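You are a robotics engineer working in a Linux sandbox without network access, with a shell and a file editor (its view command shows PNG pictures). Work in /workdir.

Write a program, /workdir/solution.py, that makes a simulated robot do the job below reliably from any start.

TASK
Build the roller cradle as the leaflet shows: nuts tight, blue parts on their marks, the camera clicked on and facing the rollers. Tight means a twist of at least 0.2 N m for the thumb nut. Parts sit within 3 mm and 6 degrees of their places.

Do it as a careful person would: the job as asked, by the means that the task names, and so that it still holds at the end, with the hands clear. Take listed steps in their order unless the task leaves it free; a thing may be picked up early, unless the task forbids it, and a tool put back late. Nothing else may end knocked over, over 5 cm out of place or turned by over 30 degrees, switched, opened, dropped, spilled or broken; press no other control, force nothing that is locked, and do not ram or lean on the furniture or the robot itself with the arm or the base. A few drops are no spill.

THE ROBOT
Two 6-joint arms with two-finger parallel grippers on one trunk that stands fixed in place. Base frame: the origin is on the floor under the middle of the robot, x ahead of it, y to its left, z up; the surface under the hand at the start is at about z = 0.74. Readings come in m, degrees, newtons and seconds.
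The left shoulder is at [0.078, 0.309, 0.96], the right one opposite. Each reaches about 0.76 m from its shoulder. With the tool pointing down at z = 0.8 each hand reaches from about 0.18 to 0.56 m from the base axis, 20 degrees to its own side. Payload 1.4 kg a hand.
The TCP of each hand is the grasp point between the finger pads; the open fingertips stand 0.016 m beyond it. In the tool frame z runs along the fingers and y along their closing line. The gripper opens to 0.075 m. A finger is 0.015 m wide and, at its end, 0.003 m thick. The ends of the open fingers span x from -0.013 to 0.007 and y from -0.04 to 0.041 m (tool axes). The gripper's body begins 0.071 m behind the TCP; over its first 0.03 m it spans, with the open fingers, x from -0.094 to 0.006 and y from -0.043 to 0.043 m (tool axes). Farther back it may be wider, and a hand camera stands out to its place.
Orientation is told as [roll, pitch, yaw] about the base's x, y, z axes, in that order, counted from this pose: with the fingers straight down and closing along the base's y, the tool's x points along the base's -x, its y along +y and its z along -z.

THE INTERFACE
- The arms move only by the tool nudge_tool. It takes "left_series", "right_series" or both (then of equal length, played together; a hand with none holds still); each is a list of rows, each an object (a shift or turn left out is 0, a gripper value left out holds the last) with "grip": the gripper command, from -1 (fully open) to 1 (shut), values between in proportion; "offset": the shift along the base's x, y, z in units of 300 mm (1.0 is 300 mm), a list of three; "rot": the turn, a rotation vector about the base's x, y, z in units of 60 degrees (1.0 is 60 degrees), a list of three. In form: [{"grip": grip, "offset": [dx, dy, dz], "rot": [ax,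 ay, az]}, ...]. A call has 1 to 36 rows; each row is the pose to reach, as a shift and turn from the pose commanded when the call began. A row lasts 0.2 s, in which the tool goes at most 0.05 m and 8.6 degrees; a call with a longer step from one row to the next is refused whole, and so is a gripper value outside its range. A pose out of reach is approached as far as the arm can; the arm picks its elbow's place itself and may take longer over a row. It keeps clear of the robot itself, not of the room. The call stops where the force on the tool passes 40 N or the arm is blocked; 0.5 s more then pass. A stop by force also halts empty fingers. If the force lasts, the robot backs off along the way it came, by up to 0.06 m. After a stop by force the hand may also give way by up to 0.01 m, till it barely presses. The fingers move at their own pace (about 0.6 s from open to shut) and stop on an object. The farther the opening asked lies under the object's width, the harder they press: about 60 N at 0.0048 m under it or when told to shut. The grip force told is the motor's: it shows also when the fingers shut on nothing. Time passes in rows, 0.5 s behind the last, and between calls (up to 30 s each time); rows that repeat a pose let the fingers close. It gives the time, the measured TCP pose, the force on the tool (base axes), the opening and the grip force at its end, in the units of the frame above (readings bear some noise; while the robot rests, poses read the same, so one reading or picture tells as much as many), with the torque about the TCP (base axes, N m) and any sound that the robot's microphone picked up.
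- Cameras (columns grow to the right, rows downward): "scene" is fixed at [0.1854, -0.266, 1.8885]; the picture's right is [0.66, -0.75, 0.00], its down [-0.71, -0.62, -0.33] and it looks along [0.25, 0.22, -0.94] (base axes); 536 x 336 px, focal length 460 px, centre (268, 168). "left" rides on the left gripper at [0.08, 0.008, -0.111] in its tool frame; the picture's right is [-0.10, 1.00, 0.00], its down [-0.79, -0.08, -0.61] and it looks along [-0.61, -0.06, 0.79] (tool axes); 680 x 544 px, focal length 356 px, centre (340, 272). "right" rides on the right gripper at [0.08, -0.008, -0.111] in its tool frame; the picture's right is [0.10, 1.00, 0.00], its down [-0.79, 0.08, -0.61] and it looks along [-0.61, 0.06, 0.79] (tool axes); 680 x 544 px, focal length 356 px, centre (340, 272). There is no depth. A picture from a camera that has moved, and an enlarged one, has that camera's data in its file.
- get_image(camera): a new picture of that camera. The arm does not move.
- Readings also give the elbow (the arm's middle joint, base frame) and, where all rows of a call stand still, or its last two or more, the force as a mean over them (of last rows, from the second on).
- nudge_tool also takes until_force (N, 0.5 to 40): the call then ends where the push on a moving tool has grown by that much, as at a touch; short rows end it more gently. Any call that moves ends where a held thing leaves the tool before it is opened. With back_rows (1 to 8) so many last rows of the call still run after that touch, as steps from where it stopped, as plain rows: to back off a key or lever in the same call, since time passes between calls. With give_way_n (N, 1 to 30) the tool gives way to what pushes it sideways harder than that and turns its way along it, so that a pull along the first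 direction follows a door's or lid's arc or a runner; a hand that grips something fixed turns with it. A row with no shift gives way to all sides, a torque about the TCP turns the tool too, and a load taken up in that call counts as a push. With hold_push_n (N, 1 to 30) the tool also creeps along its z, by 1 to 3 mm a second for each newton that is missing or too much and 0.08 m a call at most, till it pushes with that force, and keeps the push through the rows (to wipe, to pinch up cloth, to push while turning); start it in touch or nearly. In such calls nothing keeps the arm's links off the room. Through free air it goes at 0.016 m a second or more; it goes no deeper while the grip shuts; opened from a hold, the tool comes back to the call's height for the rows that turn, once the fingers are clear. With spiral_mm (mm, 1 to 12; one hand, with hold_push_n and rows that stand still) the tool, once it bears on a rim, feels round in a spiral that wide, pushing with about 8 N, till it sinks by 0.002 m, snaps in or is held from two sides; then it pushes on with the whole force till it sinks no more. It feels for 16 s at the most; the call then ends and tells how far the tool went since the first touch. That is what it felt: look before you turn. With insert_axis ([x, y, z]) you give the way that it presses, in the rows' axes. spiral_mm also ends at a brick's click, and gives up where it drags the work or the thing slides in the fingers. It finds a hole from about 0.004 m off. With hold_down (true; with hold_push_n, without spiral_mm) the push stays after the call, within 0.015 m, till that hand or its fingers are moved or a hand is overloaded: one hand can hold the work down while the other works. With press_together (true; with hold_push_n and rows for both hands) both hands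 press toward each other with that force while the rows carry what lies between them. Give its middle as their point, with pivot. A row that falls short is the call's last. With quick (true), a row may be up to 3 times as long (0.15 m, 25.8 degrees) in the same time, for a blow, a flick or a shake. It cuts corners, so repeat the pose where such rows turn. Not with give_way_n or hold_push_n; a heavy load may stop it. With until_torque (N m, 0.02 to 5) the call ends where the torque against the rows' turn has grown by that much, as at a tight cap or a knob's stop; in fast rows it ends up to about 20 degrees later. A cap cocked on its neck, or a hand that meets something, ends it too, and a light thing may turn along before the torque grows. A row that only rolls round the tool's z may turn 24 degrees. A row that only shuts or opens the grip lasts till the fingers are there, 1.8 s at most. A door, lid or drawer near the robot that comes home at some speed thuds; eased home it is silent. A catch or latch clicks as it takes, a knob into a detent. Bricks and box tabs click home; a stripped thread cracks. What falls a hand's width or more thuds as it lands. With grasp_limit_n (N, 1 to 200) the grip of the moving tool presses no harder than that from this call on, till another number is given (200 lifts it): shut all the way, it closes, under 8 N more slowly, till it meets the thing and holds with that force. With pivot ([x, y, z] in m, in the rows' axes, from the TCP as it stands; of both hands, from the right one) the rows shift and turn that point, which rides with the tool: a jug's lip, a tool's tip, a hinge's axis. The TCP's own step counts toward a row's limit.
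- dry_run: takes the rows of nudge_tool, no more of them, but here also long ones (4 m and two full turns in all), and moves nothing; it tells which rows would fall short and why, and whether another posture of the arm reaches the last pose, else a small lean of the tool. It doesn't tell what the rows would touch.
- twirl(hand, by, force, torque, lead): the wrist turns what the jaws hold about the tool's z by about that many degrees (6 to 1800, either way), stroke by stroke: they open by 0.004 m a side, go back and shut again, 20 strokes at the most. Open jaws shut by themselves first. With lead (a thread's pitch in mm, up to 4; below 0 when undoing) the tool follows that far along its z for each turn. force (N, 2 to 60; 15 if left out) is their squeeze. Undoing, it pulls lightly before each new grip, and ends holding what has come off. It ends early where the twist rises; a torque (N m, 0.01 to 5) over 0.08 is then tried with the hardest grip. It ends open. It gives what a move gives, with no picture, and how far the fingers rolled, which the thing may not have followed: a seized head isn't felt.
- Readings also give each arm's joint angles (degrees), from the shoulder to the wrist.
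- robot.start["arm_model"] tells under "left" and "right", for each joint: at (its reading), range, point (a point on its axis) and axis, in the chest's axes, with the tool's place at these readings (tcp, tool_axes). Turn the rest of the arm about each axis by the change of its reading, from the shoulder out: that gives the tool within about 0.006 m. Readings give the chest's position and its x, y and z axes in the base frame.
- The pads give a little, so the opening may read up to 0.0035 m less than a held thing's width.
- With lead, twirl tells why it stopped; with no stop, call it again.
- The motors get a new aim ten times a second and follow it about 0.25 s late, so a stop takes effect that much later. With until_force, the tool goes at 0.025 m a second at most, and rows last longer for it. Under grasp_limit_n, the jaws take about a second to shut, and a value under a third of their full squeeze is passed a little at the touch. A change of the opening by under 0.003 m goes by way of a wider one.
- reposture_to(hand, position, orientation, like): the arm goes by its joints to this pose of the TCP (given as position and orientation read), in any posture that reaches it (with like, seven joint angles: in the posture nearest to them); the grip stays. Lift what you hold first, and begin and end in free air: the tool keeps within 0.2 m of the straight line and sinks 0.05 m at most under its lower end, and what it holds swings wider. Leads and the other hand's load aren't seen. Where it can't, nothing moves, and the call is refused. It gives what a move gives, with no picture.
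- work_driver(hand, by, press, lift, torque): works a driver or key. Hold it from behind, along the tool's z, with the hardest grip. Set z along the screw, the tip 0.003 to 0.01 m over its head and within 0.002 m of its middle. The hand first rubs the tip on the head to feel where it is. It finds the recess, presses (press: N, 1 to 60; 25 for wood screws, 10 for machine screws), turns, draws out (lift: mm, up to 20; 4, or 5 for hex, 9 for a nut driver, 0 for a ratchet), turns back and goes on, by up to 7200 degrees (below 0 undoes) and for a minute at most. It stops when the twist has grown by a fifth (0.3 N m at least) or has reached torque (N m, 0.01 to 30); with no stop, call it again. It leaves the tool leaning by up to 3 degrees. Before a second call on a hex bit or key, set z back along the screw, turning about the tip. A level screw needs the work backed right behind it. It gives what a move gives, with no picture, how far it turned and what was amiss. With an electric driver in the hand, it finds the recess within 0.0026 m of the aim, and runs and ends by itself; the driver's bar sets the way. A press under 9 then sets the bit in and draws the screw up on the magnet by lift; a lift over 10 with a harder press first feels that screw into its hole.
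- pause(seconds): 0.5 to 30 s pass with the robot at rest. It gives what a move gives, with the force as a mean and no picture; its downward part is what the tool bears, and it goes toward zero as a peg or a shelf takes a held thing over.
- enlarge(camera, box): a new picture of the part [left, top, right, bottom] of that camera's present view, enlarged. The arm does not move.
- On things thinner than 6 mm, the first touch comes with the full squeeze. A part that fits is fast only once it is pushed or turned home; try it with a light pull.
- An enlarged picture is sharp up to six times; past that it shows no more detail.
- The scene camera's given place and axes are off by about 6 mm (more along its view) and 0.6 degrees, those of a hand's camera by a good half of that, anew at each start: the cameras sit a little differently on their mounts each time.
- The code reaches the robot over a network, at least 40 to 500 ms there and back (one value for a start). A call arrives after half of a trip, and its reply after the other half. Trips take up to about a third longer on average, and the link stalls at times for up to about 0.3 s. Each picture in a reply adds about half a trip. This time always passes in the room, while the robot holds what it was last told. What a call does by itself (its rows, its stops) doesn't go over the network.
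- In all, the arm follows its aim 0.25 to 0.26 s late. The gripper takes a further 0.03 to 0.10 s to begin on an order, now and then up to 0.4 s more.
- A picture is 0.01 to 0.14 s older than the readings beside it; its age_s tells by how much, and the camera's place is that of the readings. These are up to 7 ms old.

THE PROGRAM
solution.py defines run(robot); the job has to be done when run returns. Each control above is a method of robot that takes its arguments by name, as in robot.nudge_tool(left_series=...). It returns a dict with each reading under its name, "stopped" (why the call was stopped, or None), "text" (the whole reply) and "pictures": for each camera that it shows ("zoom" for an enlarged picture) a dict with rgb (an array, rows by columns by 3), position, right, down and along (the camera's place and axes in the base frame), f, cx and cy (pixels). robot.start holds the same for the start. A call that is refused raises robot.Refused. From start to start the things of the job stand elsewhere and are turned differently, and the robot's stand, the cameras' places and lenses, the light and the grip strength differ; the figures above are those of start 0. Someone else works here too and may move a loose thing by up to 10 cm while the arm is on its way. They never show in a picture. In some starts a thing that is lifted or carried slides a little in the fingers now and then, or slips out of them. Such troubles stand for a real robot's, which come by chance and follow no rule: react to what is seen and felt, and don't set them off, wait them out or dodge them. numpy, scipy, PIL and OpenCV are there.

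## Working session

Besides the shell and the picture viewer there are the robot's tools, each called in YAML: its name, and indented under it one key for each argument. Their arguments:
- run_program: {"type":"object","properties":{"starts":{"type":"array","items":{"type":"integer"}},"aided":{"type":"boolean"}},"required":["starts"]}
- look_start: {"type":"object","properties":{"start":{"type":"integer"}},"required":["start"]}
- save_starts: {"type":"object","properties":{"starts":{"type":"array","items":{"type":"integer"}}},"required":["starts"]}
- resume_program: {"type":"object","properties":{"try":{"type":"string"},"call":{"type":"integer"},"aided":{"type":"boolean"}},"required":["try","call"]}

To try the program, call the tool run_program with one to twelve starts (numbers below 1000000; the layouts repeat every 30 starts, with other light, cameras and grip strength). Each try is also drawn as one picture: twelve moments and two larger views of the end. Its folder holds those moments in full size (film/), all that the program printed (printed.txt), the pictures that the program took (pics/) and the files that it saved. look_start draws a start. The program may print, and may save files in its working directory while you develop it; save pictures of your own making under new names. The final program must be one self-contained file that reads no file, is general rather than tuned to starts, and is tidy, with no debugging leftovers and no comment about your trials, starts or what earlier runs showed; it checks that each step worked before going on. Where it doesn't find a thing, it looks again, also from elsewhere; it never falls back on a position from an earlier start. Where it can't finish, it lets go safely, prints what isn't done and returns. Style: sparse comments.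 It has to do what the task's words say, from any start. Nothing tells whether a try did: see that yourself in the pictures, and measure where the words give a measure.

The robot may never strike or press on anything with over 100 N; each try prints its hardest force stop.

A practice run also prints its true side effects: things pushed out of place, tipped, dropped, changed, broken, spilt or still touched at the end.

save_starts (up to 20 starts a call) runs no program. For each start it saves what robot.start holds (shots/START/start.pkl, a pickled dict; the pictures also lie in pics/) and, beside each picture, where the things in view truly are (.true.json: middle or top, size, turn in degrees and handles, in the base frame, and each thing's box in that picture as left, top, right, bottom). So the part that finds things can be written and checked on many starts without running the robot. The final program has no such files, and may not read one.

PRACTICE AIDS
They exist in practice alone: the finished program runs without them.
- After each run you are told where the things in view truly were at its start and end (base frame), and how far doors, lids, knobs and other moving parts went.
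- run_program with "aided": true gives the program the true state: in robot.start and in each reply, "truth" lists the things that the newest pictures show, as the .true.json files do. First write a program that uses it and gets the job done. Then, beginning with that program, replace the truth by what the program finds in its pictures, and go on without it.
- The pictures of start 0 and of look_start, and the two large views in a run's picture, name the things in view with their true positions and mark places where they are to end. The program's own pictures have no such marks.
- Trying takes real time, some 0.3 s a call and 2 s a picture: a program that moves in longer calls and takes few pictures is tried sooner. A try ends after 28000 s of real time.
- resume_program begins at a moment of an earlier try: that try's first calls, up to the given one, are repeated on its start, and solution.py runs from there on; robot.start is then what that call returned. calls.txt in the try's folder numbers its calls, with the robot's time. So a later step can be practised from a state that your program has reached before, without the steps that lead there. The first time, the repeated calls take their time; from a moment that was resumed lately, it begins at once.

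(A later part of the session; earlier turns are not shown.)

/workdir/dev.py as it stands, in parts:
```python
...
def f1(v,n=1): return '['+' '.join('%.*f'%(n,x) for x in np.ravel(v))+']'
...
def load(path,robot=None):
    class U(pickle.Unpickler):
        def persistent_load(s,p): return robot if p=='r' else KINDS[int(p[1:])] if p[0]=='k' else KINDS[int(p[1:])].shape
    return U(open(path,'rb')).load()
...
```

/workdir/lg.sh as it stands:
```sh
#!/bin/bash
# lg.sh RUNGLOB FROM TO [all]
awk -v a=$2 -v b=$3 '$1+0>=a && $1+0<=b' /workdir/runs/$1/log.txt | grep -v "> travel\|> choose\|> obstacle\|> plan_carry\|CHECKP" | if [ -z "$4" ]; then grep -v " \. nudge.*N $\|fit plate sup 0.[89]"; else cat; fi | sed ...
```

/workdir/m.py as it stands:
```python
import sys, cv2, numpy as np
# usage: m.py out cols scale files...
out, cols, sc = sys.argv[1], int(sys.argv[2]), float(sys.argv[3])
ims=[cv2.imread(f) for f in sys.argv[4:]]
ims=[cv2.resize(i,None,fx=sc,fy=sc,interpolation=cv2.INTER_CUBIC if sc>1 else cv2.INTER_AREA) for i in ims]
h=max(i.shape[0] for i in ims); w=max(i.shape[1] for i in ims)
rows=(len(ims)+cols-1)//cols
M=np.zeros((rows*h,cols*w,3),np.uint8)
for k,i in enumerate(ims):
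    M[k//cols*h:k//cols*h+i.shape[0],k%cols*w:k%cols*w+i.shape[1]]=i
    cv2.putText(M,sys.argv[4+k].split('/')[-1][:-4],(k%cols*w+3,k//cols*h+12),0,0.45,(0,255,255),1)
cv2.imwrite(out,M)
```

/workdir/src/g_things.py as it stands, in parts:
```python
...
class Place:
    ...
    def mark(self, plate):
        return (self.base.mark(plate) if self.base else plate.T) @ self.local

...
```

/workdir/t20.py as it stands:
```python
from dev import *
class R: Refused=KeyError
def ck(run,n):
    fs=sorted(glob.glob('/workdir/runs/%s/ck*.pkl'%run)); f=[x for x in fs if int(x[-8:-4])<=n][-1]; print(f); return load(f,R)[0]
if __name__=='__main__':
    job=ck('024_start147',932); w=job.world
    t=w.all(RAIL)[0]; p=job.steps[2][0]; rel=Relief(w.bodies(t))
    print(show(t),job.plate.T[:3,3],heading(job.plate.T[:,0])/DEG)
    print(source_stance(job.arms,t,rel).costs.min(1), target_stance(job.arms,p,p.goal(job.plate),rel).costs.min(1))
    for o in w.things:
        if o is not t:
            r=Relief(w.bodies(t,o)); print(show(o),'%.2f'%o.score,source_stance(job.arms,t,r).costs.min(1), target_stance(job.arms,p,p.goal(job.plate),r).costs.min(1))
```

View /workdir/v/a.png

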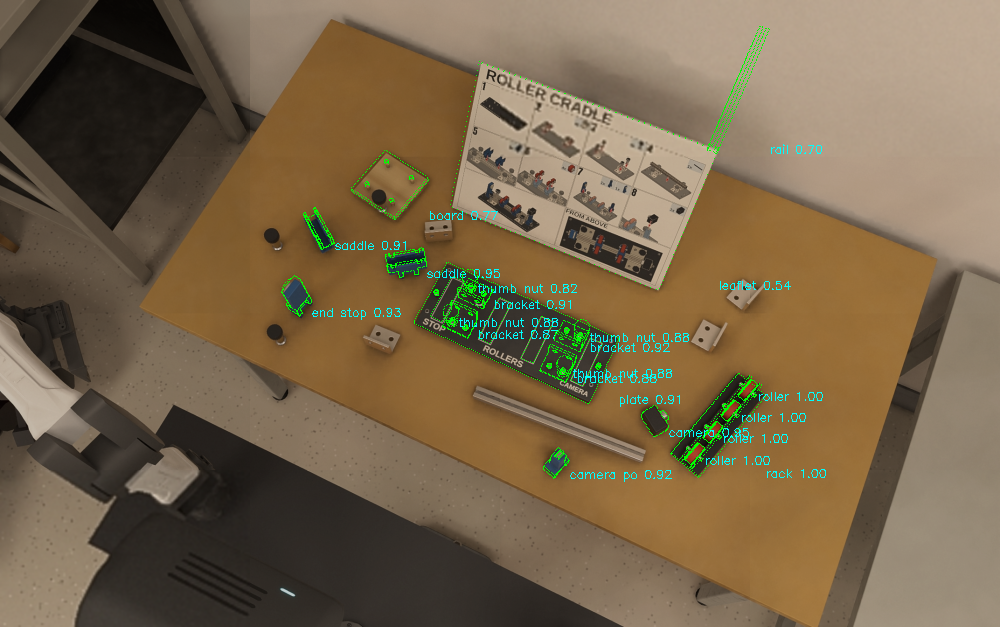

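```bash
cd /workdir && W=130 ./lg.sh 024_start149 884 932 all | grep -v "fit plate sup 0.[89]" | tail -62; for r in 121 123 126 130 136 144 149; do echo $r $(grep -h "BUILT <at roller" runs/024_start$r/log.txt | head -4 | sed 's/.*> \[//' | cut -d' ' -f1) / $(grep -h "pick <roller" runs/024_start$r/log.txt | sed 's/.*<carry //; s/ to.*//' | tr '\n' ';') / $(grep -c true_up runs/024_start$r/log.txt); done
```

```text
 887 1855.7 . nudge r 2 [649.5 -456.8 794.8] F [-6 1 0] Tz -0.06 gap 31.2 0N 
 888 1857.0 . nudge r 2 [647.7 -456.3 793.0] F [-4 1 -0] Tz 0.01 gap 31.2 0N 
 889 1858.4 . nudge r 2 [651.2 -455.9 798.5] F [4 -1 -0] Tz 0.07 gap 31.2 0N 
 890 1859.7 . nudge r 2 [648.4 -455.8 794.3] F [-7 1 0] Tz -0.03 gap 31.2 0N 
 891 1861.0 . nudge r 2 [650.5 -457.2 796.7] F [3 -0 1] Tz -0.03 gap 31.2 0N 
 891 1861.0 settle 6 [-0.8 0.0 -6.8 -0.6 0.6 0.2] -> [0.0 1.2 0.7 -0.0 0.1 -0.1] 
 892 1862.3 . nudge r 1 [650.6 -456.8 796.9] F [3 0 1] Tz -0.01 gap 13.8 52N 
 893 1864.5 . nudge r 6 [648.9 -455.6 829.8] F [2 -0 -1] Tz -0.01 gap 13.8 52N 
 894 1864.5 fit roller sup 0.90 seen 83 d [0.5 -0.2 -0.4 0.4 1.5 -0.1] x2 1
 894 1864.5 > seat right <at roller [0 23]>
 895 1871.4 . nudge r 26 [516.6 -8.7 867.5] F [-4 -3 -1] Tz 0.01 gap 13.8 52N 
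 895 1871.4 > insert right <at roller [0 23]> 0
 895 1871.4 > align right 0.0254
 896 1871.4 fit roller sup 0.88 seen 83 d [0.1 0.0 -0.2 -0.1 1.3 0.2] x2 0
 897 1873.7 . nudge r 3 [516.0 -9.4 854.2] F [-7 -5 -1] Tz 0.01 gap 13.8 52N 
 898 1875.2 . nudge r 3 [514.9 -8.9 849.2] F [1 2 -0] Tz 0.00 gap 13.8 52N 
 899 1876.7 . nudge r 3 [514.2 -8.8 847.5] F [6 5 -0] Tz 0.06 gap 13.8 52N 
 900 1878.2 . nudge r 2 [514.9 -7.0 855.5] F [5 3 0] Tz 0.03 gap 13.8 52N 
 900 1878.2 settle 4 [-0.9 1.4 -12.7 0.3 -1.8 -0.1] -> [0.1 -0.4 -0.8 -0.2 -0.2 -0.0] 
 901 1878.2 fit roller sup 0.87 seen 84 d [0.0 -0.0 -0.0 0.0 0.3 -0.0] x2 0
 902 1880.5 . nudge r 3 [512.5 -9.9 851.3] F [-3 -2 -1] Tz 0.04 gap 13.8 52N 
 903 1881.8 . nudge r 2 [516.6 -9.0 853.0] F [2 0 -1] Tz -0.03 gap 13.8 52N 
 904 1883.1 . nudge r 2 [514.2 -9.7 852.2] F [2 2 0] Tz 0.03 gap 13.8 52N 
 905 1884.5 . nudge r 2 [514.3 -8.9 854.5] F [0 0 0] Tz 0.00 gap 13.8 52N 
 905 1884.5 settle 4 [-0.2 -1.9 -0.6 -0.1 -0.2 -1.7] -> [0.6 -0.2 0.3 -0.1 -0.3 -0.1] 
 906 1884.5 fit roller sup 0.83 seen 85 d [-0.6 -0.0 0.6 0.2 2.0 0.0] x2 1
 907 1886.7 . nudge r 3 [513.8 -10.8 846.0] F [1 0 -1] Tz 0.04 gap 13.8 53N 
 908 1888.2 . nudge r 3 [514.2 -10.6 847.8] F [4 3 -0] Tz 0.00 gap 13.8 52N 
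 909 1889.5 . nudge r 2 [513.9 -9.7 854.1] F [2 2 1] Tz 0.02 gap 13.8 52N 
 910 1890.8 . nudge r 2 [513.8 -9.1 853.0] F [-1 -2 -0] Tz 0.00 gap 13.8 52N 
 911 1892.2 . nudge r 2 [515.5 -8.8 855.0] F [3 2 1] Tz -0.01 gap 13.8 52N 
 912 1893.5 . nudge r 2 [515.7 -10.0 852.2] F [-1 -2 -0] Tz 0.04 gap 13.8 52N 
 912 1893.5 settle 6 [1.5 -0.5 -0.4 -0.6 -2.2 -0.1] -> [-0.4 -0.1 1.6 -0.1 -0.2 -0.1] 
 913 1893.5 fit roller sup 0.88 seen 85 d [0.6 -0.0 -0.6 -0.2 -0.5 0.0] x2 0
 914 1895.7 . nudge r 3 [515.0 -10.9 855.2] F [1 1 -0] Tz 0.03 gap 13.8 52N 
 914 1895.7 settle 1 [-0.8 -0.4 2.2 0.1 0.3 -0.2] -> [0.0 0.5 -0.9 0.2 0.1 -0.1] 
 915 1895.7 fit roller sup 0.89 seen 85 d [0.0 0.0 -0.0 -0.1 0.0 0.0] x2 0
 916 1897.8 . nudge r 2 [512.8 -14.0 851.1] F [-4 -3 -0] Tz 0.03 gap 13.8 52N 
 917 1899.2 . nudge r 2 [514.2 -14.4 850.6] F [-6 -4 -1] Tz 0.01 gap 13.8 52N 
 918 1900.5 . nudge r 2 [516.1 -13.5 852.2] F [5 3 1] Tz -0.01 gap 13.8 52N 
 919 1901.8 . nudge r 2 [514.5 -13.4 852.9] F [0 1 -0] Tz 0.02 gap 13.8 52N 
 920 1903.2 . nudge r 2 [515.2 -13.1 853.2] F [1 1 0] Tz 0.01 gap 13.8 52N 
 920 1903.2 settle 5 [0.4 -1.5 -0.7 0.3 -0.0 -0.3] -> [0.3 0.3 1.4 0.3 0.2 0.0] 
 921 1904.5 . nudge r 2 [516.1 -13.2 849.0] F [-3 -2 -1] Tz -0.05 gap 13.8 52N 
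 921 1904.5 settle 1 [0.3 0.3 -4.6 0.3 0.2 0.0] -> [-0.3 -0.1 -0.5 0.2 0.2 0.2] 
 922 1906.6 . nudge r 6 [513.9 -12.5 839.8] F [1 1 0] Tz 0.02 gap 13.8 52N 
 923 1908.0 . nudge r 2 [514.7 -13.3 832.8] F [0 0 0] Tz -0.01 gap 13.8 52N 
 924 1909.3 . nudge r 2 [514.8 -12.2 832.3] F [2 2 1] Tz 0.01 gap 13.8 52N 
 924 1909.3 settle 2 [1.6 0.1 -6.7 0.1 -0.1 0.0] -> [0.4 0.0 0.9 0.3 -0.1 0.1] 
 925 1910.8 . nudge r 3 [515.6 -11.5 828.8] F [-1 -1 -2] Tz 0.00 gap 13.8 52N 
 926 1912.1 . nudge r 2 [516.3 -12.5 828.6] F [-1 -0 -0] Tz -0.02 gap 13.8 52N 
 927 1913.5 . nudge r 2 [516.3 -13.3 829.1] F [6 5 0] Tz -0.03 gap 13.8 52N 
 928 1914.8 . nudge r 2 [515.9 -13.4 828.7] F [-3 -3 -0] Tz -0.01 gap 13.8 52N 
 928 1914.8 settle 4 [0.4 0.0 -3.1 0.3 -0.1 0.1] -> [-0.8 0.5 0.4 0.1 0.6 0.1] 
 928 1914.8 > let_go right 0.031
 929 1915.9 . nudge r 1 [515.9 -13.3 828.9] F [1 0 1] Tz 0.01 gap 13.8 52N 
 930 1917.2 . nudge r 1 [515.6 -13.4 828.5] F [1 0 0] Tz -0.01 gap 30.9 0N 
 931 1919.4 . nudge r 6 [513.1 -13.6 851.1] F [3 2 1] Tz -0.02 gap 30.9 0N 
 931 1919.4 > accept right <roller [512 -5 801]> <at roller [0 23]>
 932 1919.4 fit roller sup 0.86 seen 100 d [-0.1 -1.0 0.6 0.3 2.0 -0.2] x2 1
 932 1919.4 BUILT <at roller [0 23]> [5.4 -0.0 1.1 -2.3 0.3 -2.1]
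 932 1919.4 > true_up <at saddle [-42 0]>
121 -0.0 0.7 1.2 0.8 / right 2.8 w15 o31 lean 20;right 2.5 w15 o31 lean 25;right 2.5 w15 o31 lean 25;right 0.5 w15 o31 lean 15; / 0
123 0.6 -0.2 -0.0 0.9 / right 2.4 w15 o31 lean 30;right 0.6 w15 o31 lean 20;right 0.4 w15 o31 lean 15;right 3.0 w15 o31 lean 40; / 0
126 4.4 -0.1 -0.3 -0.1 / right 1.3 w15 o31 lean 15;right 0.6 w15 o31 lean -0;right 0.6 w15 o31 lean 5;right 1.2 w15 o25 lean 15; / 1
130 4.7 0.6 1.8 1.2 / right 2.4 w15 o31 lean 10;right 0.6 w15 o31 lean 0;right 0.7 w15 o31 lean -0;right 0.6 w15 o31 lean 5; / 3
136 1.7 -0.2 1.0 1.0 / right 2.3 w15 o31 lean 20;right 1.2 w15 o25 lean 15;right 0.4 w15 o31 lean 15;right 0.6 w15 o31 lean -0; / 1
144 0.5 -0.1 1.5 0.3 / right 1.6 w15 o25 lean 15;right 0.6 w15 o31 lean 5;right 1.2 w15 o25 lean 15;right 0.7 w15 o31 lean 5; / 0
149 5.4 1.5 / right 3.1 w15 o31 lean 40;right 2.0 w15 o25 lean 30; / 12
```

```bash
cd /workdir && python3 m.py v/a.png 3 0.7 runs/024_start149/o/{0896,0901,0906,0913,0915,0932}_plate.jpg; cat > t21.py <<'E'
from t20 import *
for run in ('024_start149','024_start126','024_start130'):
  out=[]; last=None
  for f in sorted(glob.glob('runs/%s/s/*.pkl'%run)):
    job=load(f,R)[0]; ps=[p for p in job.places if p.kind.colour==BLUE and p.thing]
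    x=np.array([(inv(p.mark(job.plate))@p.thing.T)[0,3]*1e3 for p in ps])
    if last is None or len(x)!=len(last) or (len(x) and np.abs(x-last).max()>.5): out.append(f[-8:-4]+f1(x)); last=x
  print(run,*out)
E
python3 t21.py
```

```text
024_start149 0017[] 0845[0.4] 0864[-0.3] 0880[-0.1 0.2] 0901[0.3 0.7] 0906[1.3 0.7] 0932[3.5 0.7] 0936[5.4 0.5] 0953[0.0 0.8] 0988[1.1 0.7] 0991[0.1 0.7] 1023[0.8 0.7]
024_start126 0020[] 1063[0.1] 1077[-0.5] 1094[-0.5 -0.1] 1115[0.0 0.4] 1137[1.6 0.3] 1162[2.5 0.3] 1184[0.8 0.4] 1188[0.0 0.5] 1236[-0.6 0.3] 1267[-0.8 -0.4] 1327[-0.3 -0.4] 1342[-0.2 -0.4 -0.4] 1379[-0.2 -0.7 -0.3 -0.5] 1416[-0.3 -0.5 0.3 -0.4] 1418[-0.3 -0.5 0.3 -1.1] 1424[-0.9 -0.1 -0.4 -0.8] 1426[-0.2 0.0 -0.6 -0.8]
024_start130 0017[] 0891[0.0] 0924[-0.5 -0.2] 0952[-0.0 0.4] 0961[0.8 0.3] 0991[3.0 0.3] 1009[1.0 0.5] 1013[0.0 0.7] 1053[0.6 0.4] 1116[-0.0 1.1] 1118[-0.1 1.8] 1126[0.0 3.6] 1130[-0.1 2.1] 1134[-0.2 0.0] 1136[-0.0 0.8] 1165[0.1 1.7] 1173[-0.1 1.1] 1179[-0.1 0.0] 1216[0.6 0.1 -0.5] 1244[0.6 0.1 -0.5 0.9] 1247[0.2 -0.3 -0.5 0.1] 1286[0.3 0.4 -1.0 0.5]
```

View /workdir/v/a.png

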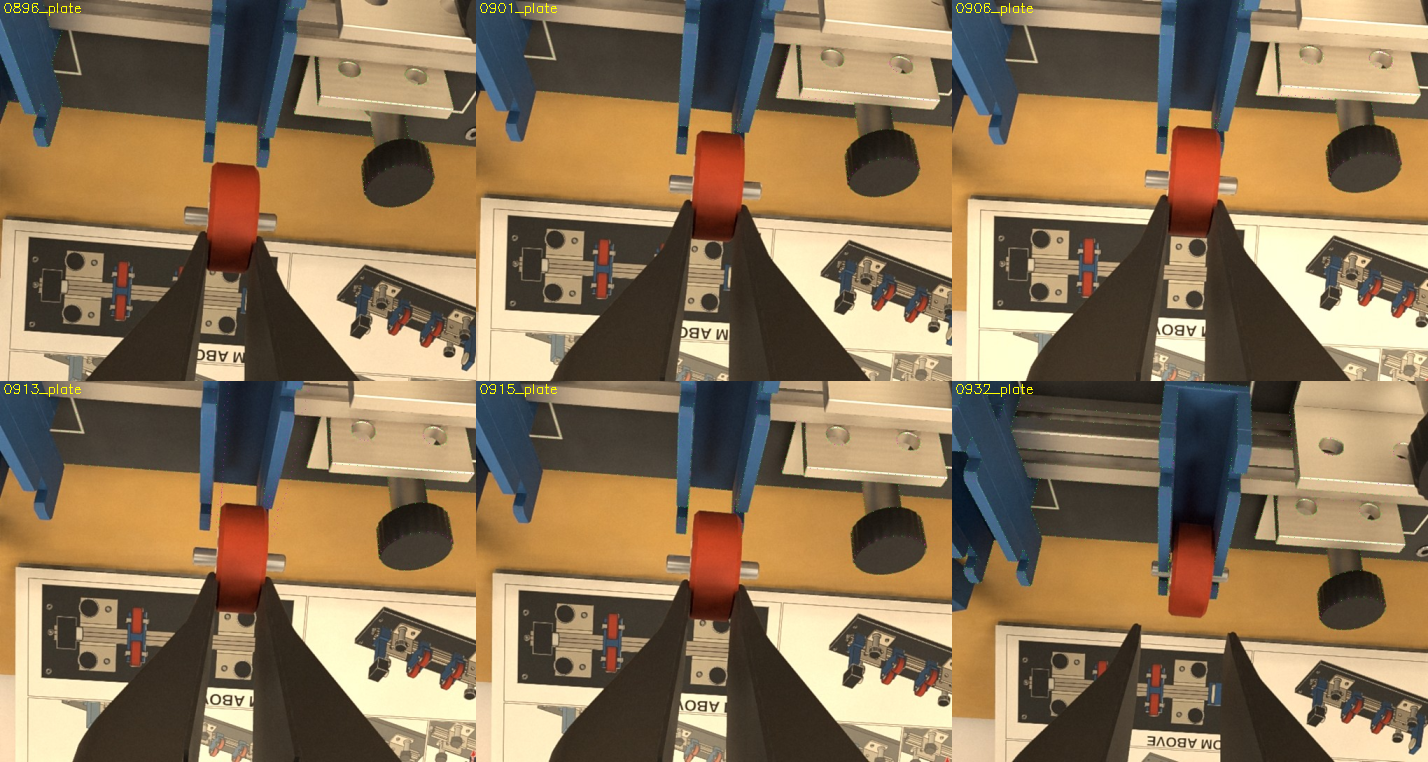

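```bash
cd /workdir && cat > t21.py <<'E'
from t20 import *
for run in (121,123,126,130,136,140,144,147,149):
    fs=sorted(glob.glob('runs/024_start%d/ck*.pkl'%run))[3:]
    K=np.array([[a.kicks for a in load(f,R)[0].arms] for f in fs])/DEG
    m=K.mean(0); print(run,*['%s -%s +%s'%('LR'[a],f1(m[a,0],2),f1(m[a,1],2)) for a in (0,1)])
E
python3 t21.py; head -c 600 runs/024_start149/calls.txt; ls runs/024_start149 | grep -v ^ck; sed -n 1,200p src/e_fit.py | sed -n 1,172p
```

```text
121 L -[0.40 1.30 1.21 0.46 0.44 0.34] +[0.40 1.24 0.94 0.59 0.60 0.40] R -[0.42 1.39 1.18 0.51 0.38 0.50] +[0.38 1.33 0.68 0.60 0.58 0.36]
123 L -[0.42 1.43 0.65 0.63 0.44 0.59] +[0.39 1.28 1.09 0.31 0.68 0.40] R -[0.37 1.07 0.89 0.30 0.52 0.35] +[0.41 1.01 0.59 0.58 0.52 0.40]
126 L -[0.43 1.33 0.93 0.46 0.36 0.43] +[0.42 1.27 0.87 0.45 0.43 0.54] R -[0.42 1.31 0.94 0.47 0.57 0.33] +[0.40 1.23 0.73 0.47 0.66 0.48]
130 L -[0.43 1.38 1.06 0.53 0.52 0.43] +[0.35 1.24 0.90 0.31 0.70 0.39] R -[0.42 1.38 0.99 0.38 0.53 0.50] +[0.43 1.11 0.33 0.53 0.54 0.53]
136 L -[0.43 1.36 1.16 0.53 0.48 0.51] +[0.40 1.33 0.91 0.72 0.47 0.77] R -[0.39 1.35 0.96 0.56 0.58 0.45] +[0.38 1.24 0.92 0.28 0.44 0.36]
140 L -[0.40 1.20 1.02 0.54 0.61 0.30] +[0.36 1.16 0.71 0.36 0.50 0.47] R -[0.40 1.36 1.02 0.47 0.56 0.52] +[0.29 1.29 0.91 0.54 0.58 0.31]
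144 L -[0.38 1.09 0.61 0.38 0.68 0.45] +[0.33 1.27 0.52 0.65 0.35 0.35] R -[0.36 1.35 0.86 0.44 0.47 0.26] +[0.40 1.27 0.62 0.61 0.53 0.54]
147 L -[0.42 1.38 1.14 0.58 0.73 0.40] +[0.39 1.26 0.90 0.65 0.51 0.38] R -[0.37 1.41 1.12 0.52 0.64 0.45] +[0.41 1.08 0.81 0.68 0.66 0.41]
149 L -[0.36 1.38 0.98 0.45 0.42 0.34] +[0.40 1.34 0.73 0.37 0.53 0.57] R -[0.37 1.36 1.06 0.36 0.52 0.36] +[0.39 1.24 0.68 0.59 0.46 0.33]
1 1.0 s reposture_to
2 2.1 s reposture_to
3 6.3 s nudge_tool
4 9.2 s nudge_tool
5 9.6 s get_image
6 10.3 s enlarge
7 10.9 s enlarge
8 11.5 s enlarge
9 12.2 s enlarge
10 12.8 s enlarge
11 13.4 s enlarge
12 14.1 s enlarge
13 14.7 s enlarge
14 15.4 s enlarge
15 26.5 s reposture_to
16 30.4 s nudge_tool
17 30.9 s get_image
18 36.6 s nudge_tool
19 37.7 s reposture_to
20 41.7 s nudge_tool
21 42.1 s get_image
22 48.3 s nudge_tool
23 48.8 s get_image
24 49.4 s enlarge
25 50.0 s enlarge
26 50.7 s enlarge
27 51.3 s enlarge
28 51.9 s enlarge
29 52.6 s enlarge
30 53.2 s enlarge
31 53.9 s enlarge
32 54.5 s calls.txt
film
film.png
log.txt
o
pics
printed.txt
s
solution.py


# ---------------------------------------------------------------- fitting shapes to a picture

def cross_matrix(v):
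    return np.array([[0, -v[2], v[1]], [v[2], 0, -v[0]], [-v[1], v[0], 0]])


def freedom(about, shift, turn, axes=None):
    """Likely motions (mm along and degrees about the axes) as columns of twists about the origin."""
    axes = np.eye(3) if axes is None else axes[:3, :3]
    B = np.block([[axes * shift * MM, cross_matrix(about) @ axes * turn * DEG], [np.zeros((3, 3)), axes * turn * DEG]])
    return B[:, np.abs(B).sum(0) > 0]


def twisted(T, twist, about):
    return shifted(turned(T, twist[3:], about), twist[:3] + np.cross(twist[3:], about))


def sample(image, uv):
    flat = uv.reshape(len(uv), -1, 2).astype(np.float32)
    out = cv2.remap(image, flat, None, cv2.INTER_LINEAR, borderMode=cv2.BORDER_REPLICATE)
    return out.reshape(uv.shape[:-1] + image.shape[2:])


class Fit:
    """Moves shapes within their freedoms till their edges lie on those of the picture.

    bodies: (shape, pose); freedoms: (twists, indices of the bodies that they move); blockers only hide.
    """

    def __init__(self, view, bodies, freedoms, blockers=()):
        self.view, self.blockers = view, list(blockers)
        self.shapes, self.start = [b[0] for b in bodies], [b[1] for b in bodies]
        ends = np.cumsum([0] + [B.shape[1] for B, _ in freedoms])
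        self.columns = [slice(a, b) for a, b in zip(ends, ends[1:])]
        self.B = np.zeros((len(bodies), 6, ends[-1]))
        for (B, members), columns in zip(freedoms, self.columns):
            self.B[list(members), :, columns] = B
        self.x = np.zeros(ends[-1])
        self.cov = np.eye(ends[-1])
        self.about = self.start[0][:3, 3]
        self.support, self.seen = np.zeros(len(bodies)), np.zeros(len(bodies))

    def poses(self):
        return [twisted(T, B @ self.x, self.about) for T, B in zip(self.start, self.B)]

    def choose_edges(self):
        view, eye = self.view, self.view.T[:3, 3]
        bodies = list(zip(self.shapes, self.poses()))
        size = np.array(view.rgb.shape[1::-1])
        chosen = []
        for k, (shape, T) in enumerate(bodies):
            i, outline = shape.facing(T, eye)
            p = apply(T, shape.points[i])
            uv = view.project(p)
            along = (view.project(p + shape.tangents[i] @ T[:3, :3].T * MM) - uv) * (shape.length[i] / MM)[:, None]
            weight = np.minimum(np.linalg.norm(along, axis=1) / 5, 1)
            bold = outline | (shape.kind[i] >= Shape.HOLE)
            lifted = p + unit(shape.n1[i] + shape.n2[i]) @ T[:3, :3].T * 0.1 * MM
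            ok = ((uv > 3) & (uv < size - 4)).all(1) & ((p - eye) @ view.T[:3, 2] > 0.02)
            chosen.append([c[ok] for c in (np.full(len(i), k), shape.points[i], shape.tangents[i],
                                           shape.kind[i] == Shape.LINE, bold, weight * np.where(bold, 1, 0.3), i, lifted)])
        *columns, lifted = (np.concatenate(c) for c in zip(*chosen))
        ok = np.ones(len(lifted), bool)
        for shape, T in self.blockers + bodies:
            ok[ok] = ~shape.hides(T, eye, lifted[ok])
        self.body, self.local, self.tangent, self.painted, self.bold, self.weight, self.index = (c[ok] for c in columns)
        return ok.sum() >= 8

    def linearise(self):
        """Pixels of the edge points, their normals, and how the pixels move with the unknowns."""
        view = self.view
        T = np.array(self.poses())[self.body]
        p = np.einsum('nij,nj->ni', T[:, :3, :3], self.local) + T[:, :3, 3]
        c = (p - view.T[:3, 3]) @ view.T[:3, :3]
        ray = c[:, :2] / c[:, 2:]
        G = (view.T[:3, :2].T - ray[:, :, None] * view.T[:3, 2]) * (view.f / c[:, 2])[:, None, None]
        along = unit(np.einsum('nij,njk,nk->ni', G, T[:, :3, :3], self.tangent))
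        J = np.concatenate([G, np.cross(p[:, None], G)], axis=2) @ self.B[self.body]
        return ray * view.f + view.c, along[:, ::-1] * (1, -1), J

    def strengths(self, uv, normal, reach, stride=1.0):
        """Strength of the picture's edges along each normal."""
        offsets = np.arange(-reach - 3, reach + 4) * stride
        line = uv[:, None] + offsets[:, None] * normal[:, None]
        beside = normal[:, None, ::-1] * (1, -1)
        tone = sum(sample(self.view.tones, line + s * beside) for s in (-1.6, 0, 1.6)) / 3
        change = tone[:, 4:-2] - tone[:, 2:-4]
        grey = change.mean(2)
        strength = np.sqrt(grey ** 2 + 2 * ((change - grey[..., None]) ** 2).sum(2))
        g = tone[self.painted, :, 2]
        strength[self.painted] = (g[:, 3:-3] + (g[:, 2:-4] + g[:, 4:-2]) / 2 - g[:, :-6] - g[:, 6:]
                                  - np.abs(g[:, :-6] - g[:, 6:]) / 2).clip(0)
        return strength

    def search(self, rounds=5, count=500):
        """Coarse alignment by drawing poses from a narrowing spread."""
        if not self.choose_edges():
            return self
        uv, normal, J = self.linearise()
        rng = np.random.default_rng(0)
        pick = rng.choice(len(uv), min(len(uv), 220), False, self.weight / self.weight.sum())
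        uv, J, painted, weight = uv[pick], J[pick], self.painted[pick], np.sqrt(self.weight[pick])
        reach = np.sqrt((J ** 2).sum(2)).max(1)
        lo = np.maximum((uv - 3 * reach[:, None]).min(0) - 8, 0).astype(int)
        hi = ((uv + 3 * reach[:, None]).max(0) + 8).astype(int)
        maps = edge_maps(self.view.tones[lo[1]:hi[1], lo[0]:hi[0]])
        layer = np.round(np.arctan2(normal[pick, 1], normal[pick, 0]) / math.pi * len(maps)).astype(int) % len(maps)
        flow = J.reshape(-1, len(self.x)).T.astype(np.float32)
        tries = rng.normal(size=(4 * count, len(self.x))) * 1.3 - self.x
        tries[0] = 0
        for k in range(rounds):
            size = 0.5 * 0.55 ** k
            at = (uv - lo + 0.5 + (tries.astype(np.float32) @ flow).reshape(len(tries), -1, 2)).astype(int)
            gap = maps[layer, at[..., 1].clip(0, maps.shape[1] - 1), at[..., 0].clip(0, maps.shape[2] - 1)]
            score = (1 / (1 + (gap / max(1.2, 0.5 * size * np.median(reach))) ** 2)) @ weight / weight.sum()
            best = tries[np.argsort(0.002 * ((tries + self.x) ** 2).sum(1) - score)[:count // 20]]
            tries = np.vstack([best, np.repeat(best, 20, 0) + rng.normal(size=(count, len(self.x))) * size])
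        self.x = self.x + best[0]
        return self

    def refine(self, reaches=(8, 5, 3, 2)):
        for n, reach in enumerate(reaches):
            if n in (0, 2) and not self.choose_edges():
                self.support[:] = 0
                return self
            uv, normal, J = self.linearise()
            J = np.einsum('ni,nij->nj', normal, J)
            s = self.strengths(uv, normal, reach + 1)
            left, mid, right = s[:, :-2], s[:, 1:-1], s[:, 2:]
            peak = (mid > left) & (mid >= right)
            place = np.arange(-reach, reach + 1) + 0.5 * (right - left) / np.maximum(2 * mid - left - right, 1e-6) * peak
            merit = peak * np.clip((mid - 0.012) / 0.05, 0, 1) * (mid / (mid.max(1, keepdims=True) + 1e-6))
            step = np.zeros_like(self.x)
            for width in np.array([0.6, 0.4, 0.3]) * reach:
                like = merit * np.exp(-0.5 * ((place - (J @ step)[:, None]) / width) ** 2)
                total = like.sum(1) + 1e-9
                aim, trust = (like * place).sum(1) / total, total / (total + 0.15)
                w = trust * self.weight / (1.5 * width) ** 2
                self.cov = np.linalg.inv(J.T @ (J * w[:, None]) + np.eye(len(step)))
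                step = self.cov @ (J.T @ (w * aim) - self.x)
            self.x = self.x + step
        self.last = uv, normal, aim - J @ step, trust, J
        self.seen = np.bincount(self.body, self.weight * self.bold, len(self.shapes))
        self.support = np.bincount(self.body, self.weight * self.bold * trust * 1.15, len(self.shapes)) / (self.seen + 1)
        return self


def best_fit(view, bodies, freedoms, blockers):
    """A fit from where the bodies are believed to be or, if that is poor, from a search."""
    fits = [Fit(view, bodies, freedoms, blockers).refine()]
    if fits[0].support[0] < 0.8:
        fits.append(Fit(view, bodies, freedoms, blockers).search().refine())
    return max(fits, key=lambda fit: fit.support @ fit.seen / (fit.seen.sum() + 1) - 0.002 * fit.x @ fit.x)


def edge_maps(tones, count=8):
    """For each of some directions, the distance to the nearest edge whose normal points about that way."""
    gx, gy = cv2.Sobel(tones, cv2.CV_32F, 1, 0), cv2.Sobel(tones, cv2.CV_32F, 0, 1)
    xx, yy, xy = (gx * gx).sum(2), (gy * gy).sum(2), (gx * gy).sum(2)
    size, angle = np.sqrt(xx + yy) * 1000, 0.5 * np.arctan2(2 * xy, xx - yy)
    floor = max(3 * float(np.median(size)), 150)
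    edge = cv2.Canny((size * np.cos(angle)).astype(np.int16), (size * np.sin(angle)).astype(np.int16),
                     floor, 1.8 * floor, L2gradient=True) > 0
    turn = angle[edge] / math.pi * count
    maps = []
    for k in range(count):
        blank = np.ones(edge.shape, np.uint8)
        blank[edge] = np.abs((turn - k + count / 2) % count - count / 2) > 1.1
        maps.append(np.minimum(cv2.distanceTransform(blank, cv2.DIST_L2, 3), 1000))
    return np.array(maps)
```

```bash
cd /workdir && W=120 ./lg.sh 024_start147 893 912 all | head -40; echo; W=120 ./lg.sh 024_start136 686 690 | head -12;  W=120 ./lg.sh 024_start136 774 806 | grep -v "PRINT\|inspect\|advance\|choose\|plan_c" | head -50
```

```text
 893 1989.9 . nudge r 1 [514.4 -98.7 820.9] F [0 1 0] Tz -0.03 gap 38.7 0N 
 893 1989.9 > stroke right
 894 1994.3 . nudge r 17 [512.2 -99.0 814.6] F [-0 -0 -1] Tz -0.02 gap 38.7 0N 
 895 1994.3 fit plate sup 0.89 seen 138 d [-1.4 -1.2 -0.4 -0.0 0.1 -0.1] x2 12
 895 1994.3 fit nut sup 0.83 seen 65 d [-0.2 0.1 0.1 0.0 -0.1 1.5] x2 0
 896 1996.4 . nudge r 2 [514.6 -97.0 819.7] F [5 2 0] Tz -0.01 gap 38.7 0N 
 896 1996.4 settle 1 [1.8 2.0 6.1 0.4 -0.8 0.3] -> [-1.0 -0.1 1.3 0.0 0.1 0.0] 
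 897 1997.8 . nudge r 1 [515.1 -96.8 819.7] F [1 1 1] Tz -0.01 gap 25.7 11N 
 897 1997.8 > stroke right
 898 2004.8 . nudge r 36 [515.8 -98.7 818.0] F [2 2 2] Tz 0.00 gap 25.7 10N STOP stopped in row 17 (right hand): the tor
 898 2004.8 < stroke stopped in row 17 (right hand): the torque grew by the amount asked; the commanded pose is now the 
 899 2006.2 . nudge r 1 [515.2 -99.2 816.4] F [4 1 1] Tz -0.01 gap 38.7 0N 
 899 2006.2 > stroke right
 900 2008.9 . nudge r 9 [512.8 -99.6 814.9] F [1 1 1] Tz 0.00 gap 38.7 0N 
 901 2008.9 fit plate sup 0.89 seen 138 d [-0.0 -0.9 -0.4 0.0 -0.0 -0.1] x2 4
 901 2008.9 fit nut sup 0.84 seen 60 d [-0.2 0.1 -0.1 0.0 -0.1 1.3] x2 0
 902 2011.3 . nudge r 3 [512.4 -98.7 814.9] F [-1 -0 -0] Tz 0.03 gap 38.7 0N 
 903 2012.9 . nudge r 3 [512.7 -99.8 815.6] F [0 0 -1] Tz 0.02 gap 38.7 0N 
 904 2014.5 . nudge r 3 [513.0 -99.7 815.4] F [-2 -0 -1] Tz -0.04 gap 38.7 0N 
 905 2016.0 . nudge r 3 [513.3 -100.2 815.9] F [2 1 -0] Tz 0.02 gap 38.7 0N 
 906 2017.6 . nudge r 3 [513.6 -100.5 815.5] F [2 2 1] Tz -0.02 gap 38.7 0N 
 907 2019.2 . nudge r 3 [513.3 -100.0 815.5] F [1 1 -1] Tz -0.01 gap 38.7 0N 
 908 2020.7 . nudge r 3 [513.8 -99.7 816.3] F [4 2 1] Tz 0.01 gap 38.7 0N 
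 909 2022.3 . nudge r 3 [514.1 -99.7 815.5] F [3 1 0] Tz 0.02 gap 38.7 0N 
 909 2022.3 settle 8 [2.0 2.5 5.5 0.3 -0.4 -0.1] -> [1.1 1.8 5.1 0.1 -0.1 -0.1] FAIL
 909 2022.3 TROUBLE the fingers do not get to the thumb nut
 909 2022.3 PRINT Trying again: the fingers do not get to the thumb nut.
 909 2022.3 > recover
 910 2024.7 . nudge r 7 [512.8 -101.5 859.1] F [3 1 1] Tz 0.01 gap 38.7 0N 
 910 2024.7 > inspect <at thumb nut [108 -36]>
 911 2029.6 . nudge r 19 [495.8 -99.3 870.6] F [4 2 -0] Tz 0.01 gap 74.7 0N 
 912 2029.6 fit plate sup 0.97 seen 323 d [-0.3 0.1 0.3 0.0 -0.1 -0.0] x2 14
 912 2029.6 fit nut sup 0.91 seen 41 d [1.0 0.3 -1.3 -0.0 0.2 -0.2] x2 1
 912 2029.6 > advance <at thumb nut [108 -36]>
 912 2029.6 > screw <thumb nut [530 -124 781]>

 686 1284.5 fit nut sup 0.85 seen 49 d [-0.3 0.3 -0.6 -0.3 -0.2 1.0] x2 0
 686 1284.5 BUILT <at thumb nut [108 -36]> [-0.2 -0.2 -0.5 0.2 -0.3 1.0]
 686 1284.5 > advance <at rail [0 0]>
 686 1284.5 < choose <rail [631 268 750]> 
 686 1284.5 < plan_carry <carry left 5.5 w20 o36 lean 45 to [494 -93 752]> 
 686 1284.5 > pick <rail [631 268 750]> <carry left 5.5 w20 o36 lean 45 to [494 -93 752]>
 688 1295.7 . repos l 0 [96.7 522.5 1029.6] F [-0 -0 1] Tz -0.01 gap 42.6 0N 
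 690 1301.4 fit rail sup 0.05 seen 107 d [-6.2 3.1 -0.1 -0.1 0.1 1.5] x2 1
 690 1301.4 TROUBLE the rail is not where it was
 690 1301.4 PRINT Trying again: the rail is not where it was.
 690 1301.4 > recover
 774 1421.0 fit saddle sup 0.94 seen 135 d [-1.0 0.1 0.2 -0.1 0.1 0.1] x2 0
 776 1423.5 settle 1 [-1.1 2.3 -5.3 -0.2 0.1 0.1] -> [0.2 0.8 0.5 0.1 0.0 -0.1] 
 778 1425.2 fit saddle sup 0.87 seen 103 d [0.8 -0.6 0.8 -0.2 0.0 0.0] x2 1
 778 1425.2 TROUBLE the saddle is not where it was
 778 1425.2 > recover
 779 1427.4 > scan_at
 781 1429.5 fit camera sup 0.93 seen 33 d [-0.4 -0.5 0.1 -0.2 0.1 0.4] x2 0
 781 1429.5 > pick <saddle [595 -35 766]> <carry right 2.0 w25 o41 lean 35 to [494 -135 752]>
 783 1432.6 fit saddle sup 0.95 seen 124 d [-0.6 -0.6 0.0 -0.2 0.2 -0.2] x2 0
 785 1435.1 settle 1 [1.4 2.3 -3.2 -0.1 -0.2 0.2] -> [0.2 0.5 0.1 -0.1 -0.1 0.0] 
 787 1436.9 fit saddle sup 0.88 seen 70 d [0.1 -0.2 -0.8 -0.1 0.1 0.1] x2 1
 787 1436.9 TROUBLE the saddle is not where it was
 787 1436.9 > recover
 788 1439.1 > scan_at
 790 1441.2 fit camera sup 0.94 seen 32 d [-0.1 0.0 0.0 -0.2 0.1 0.0] x2 0
 790 1441.2 > pick <saddle [595 -35 766]> <carry right 2.0 w25 o41 lean 35 to [494 -135 752]>
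 792 1444.3 fit saddle sup 0.95 seen 124 d [-0.6 -0.2 -0.0 -0.2 0.1 -0.2] x2 0
 794 1446.9 settle 1 [-2.4 0.6 -4.9 -0.3 0.0 0.0] -> [0.5 2.1 0.7 0.1 -0.4 0.1] 
 796 1448.7 fit saddle sup 0.88 seen 75 d [0.6 0.2 0.4 -0.0 -0.0 0.1] x2 0
 796 1448.7 TROUBLE the saddle is not where it was
 796 1448.7 > recover
 797 1450.8 > scan_at
 799 1452.9 fit camera sup 0.93 seen 30 d [-0.1 0.1 0.1 -0.2 0.1 0.0] x2 0
 799 1452.9 > pick <saddle [595 -35 766]> <carry right 2.1 w25 o41 lean 30 to [494 -135 752]>
 801 1456.0 fit saddle sup 0.94 seen 117 d [-0.7 -0.5 -0.0 -0.1 0.0 -0.2] x2 0
 802 1457.4 settle 0 [1.7 0.7 1.2 -0.1 -0.5 0.1] -> [1.7 0.7 1.2 -0.1 -0.5 0.1] 
 804 1459.2 fit saddle sup 0.94 seen 110 d [0.0 -0.4 0.1 -0.2 0.0 -0.1] x2 0
```

```bash
cd /workdir && python3 m.py v/a.png 3 0.6 runs/024_start136/o/{0690_rail,0778_saddle,0787_saddle}.jpg runs/024_start147/o/{0895_nut,0901_nut}.jpg runs/024_start144/o/0281_bracket.jpg; W=110 ./lg.sh 024_start144 150 290 | grep -v "fit bracket sup 0.[89]\|repos" | head -60; grep TROUBLE runs/024_start140/log.txt | head -2
```

```text
 151 209.9 settle 7 [-1.0 -0.1 -0.5 -0.2 -0.2 0.8] -> [-0.8 0.0 -0.4 0.1 0.0 0.2] 
 156 214.2 settle 4 [-0.6 0.0 -6.6 -0.0 0.3 0.1] -> [-1.4 0.0 -0.8 0.2 0.2 0.2] FAIL
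 161 219.6 settle 4 [-1.5 0.1 -6.4 0.1 0.5 0.1] -> [-1.5 -0.0 -0.7 -0.1 0.3 -0.0] FAIL
 165 223.4 settle 4 [-1.5 -0.0 -5.7 -0.1 0.3 -0.0] -> [-1.6 -0.6 -4.1 -0.2 0.3 -0.0] FAIL
 165 223.4 > press right
 166 224.8 < press 0.003751 
 167 226.2 > align right 0.019
 173 231.2 settle 5 [-1.6 -0.6 0.7 -0.1 0.2 0.1] -> [-0.5 0.2 -0.2 0.3 -0.0 -0.1] 
 178 235.4 settle 4 [-0.6 0.1 -6.5 0.2 0.1 -0.3] -> [-1.3 -0.1 -0.5 0.2 -0.0 -0.0] FAIL
 183 240.7 settle 4 [-1.4 0.2 -6.0 0.1 0.2 0.1] -> [-1.3 0.1 -0.3 0.1 -0.0 0.1] FAIL
 187 244.5 settle 4 [-1.3 0.1 -5.3 0.1 -0.0 0.1] -> [-2.0 -0.2 -4.1 -0.0 -0.0 -0.0] FAIL
 187 244.5 > press right
 188 245.9 < press 0.003866 
 189 247.2 > align right 0.019
 192 249.3 settle 2 [-1.6 -0.5 1.6 -0.1 0.3 -0.2] -> [-0.5 0.2 -0.7 0.1 0.2 -0.0] 
 197 253.6 settle 4 [-0.7 0.4 -6.6 0.1 -0.2 0.3] -> [-1.7 -0.5 -1.1 0.1 0.2 0.0] FAIL
 202 259.0 settle 4 [-1.7 0.2 -6.6 -0.0 0.6 0.1] -> [-1.8 0.1 -0.2 -0.0 0.3 0.0] FAIL
 206 262.9 settle 4 [-1.8 0.1 -5.2 -0.0 0.3 0.0] -> [-2.1 -0.4 -4.0 -0.1 0.2 -0.0] FAIL
 206 262.9 > press right
 207 264.2 < press 0.003665 
 208 265.6 > align right 0.019
 214 270.6 settle 5 [-1.2 -0.6 1.1 0.0 -0.0 0.1] -> [-0.7 0.2 -0.5 0.4 -0.1 0.1] 
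 223 278.5 settle 8 [-0.6 0.8 -0.5 0.2 -0.1 0.2] -> [-1.3 -0.9 -0.1 -0.4 0.2 -0.1] FAIL
 230 284.5 settle 6 [-1.1 -1.2 0.1 -0.3 0.2 -0.1] -> [-0.6 -0.5 -0.2 -0.1 0.0 -0.1] 
 235 288.7 settle 4 [-0.7 -0.5 -6.4 -0.1 0.3 -0.0] -> [-1.6 -0.5 -0.5 -0.1 0.2 0.1] FAIL
 240 294.1 settle 4 [-1.3 -0.6 -6.4 -0.1 0.2 0.1] -> [-1.3 -0.5 -0.7 0.0 0.2 -0.1] FAIL
 244 297.9 settle 4 [-1.3 -0.5 -5.7 0.0 0.2 -0.1] -> [-2.1 0.1 -3.9 -0.0 0.3 0.1] FAIL
 244 297.9 > press right
 245 299.3 < press 0.003546 
 246 300.7 > align right 0.019
 251 304.9 settle 4 [-1.1 0.0 2.5 -0.2 0.1 -0.2] -> [-0.7 0.7 -0.5 0.0 0.2 -0.1] 
 254 307.0 settle 2 [-0.7 1.0 -0.5 -0.1 0.1 -0.0] -> [-0.6 0.3 -0.6 -0.3 0.0 0.1] 
 259 311.2 settle 4 [-0.7 0.5 -6.5 -0.3 0.1 0.3] -> [-1.4 -0.1 -0.7 -0.3 -0.0 -0.0] FAIL
 264 316.4 settle 4 [-1.4 -0.1 -6.0 -0.3 0.3 0.0] -> [-1.5 -0.4 -0.2 -0.4 -0.1 -0.0] FAIL
 268 320.3 settle 4 [-1.5 -0.4 -5.2 -0.4 -0.1 -0.0] -> [-1.9 -0.5 -3.7 -0.2 -0.1 -0.2] FAIL
 268 320.3 > press right
 269 321.7 < press 0.003389 
 270 323.0 TROUBLE the bracket does not go in
 270 323.0 PRINT Trying again: the bracket does not go in.
 270 323.0 > recover
 271 325.0 > set_down right
 274 332.3 > press right
 275 333.9 < press 0.004504 
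 275 333.9 > let_go right 0.066
 279 337.7 > inspect
 279 337.7 > advance <at bracket [95 30]>
 279 337.7 < choose <bracket [407 -643 760]> 
 279 337.7 < plan_carry <carry right 0.0 w4 o20 lean 15 to [523 -250 752]> 
 279 337.7 > pick <bracket [407 -643 760]> <carry right 0.0 w4 o20 lean 15 to [523 -250 752]>
 281 346.4 fit bracket sup 0.00 seen 117 d [0.0 0.0 0.0 0.0 0.0 0.0] x2 0
 281 346.4 TROUBLE the bracket is not where it was
 281 346.4 PRINT Trying again: the bracket is not where it was.
 281 346.4 > recover
 282 348.5 > inspect
 282 348.5 > scan_at
 284 351.8 > advance <at bracket [95 30]>
 284 351.8 < choose <bracket [464 -585 760]> 
 284 351.8 < plan_carry <carry right 0.0 w4 o20 lean 15 to [523 -250 752]> 
 284 351.8 > pick <bracket [464 -585 760]> <carry right 0.0 w4 o20 lean 15 to [523 -250 752]>
 287 358.4 settle 0 [1.2 -0.5 0.1 -0.2 -0.2 0.1] -> [1.2 -0.5 0.1 -0.2 -0.2 0.1] 
 192  306.1    TROUBLE the bracket is not in its place
 845 1661.2     TROUBLE a place is out of reach
```

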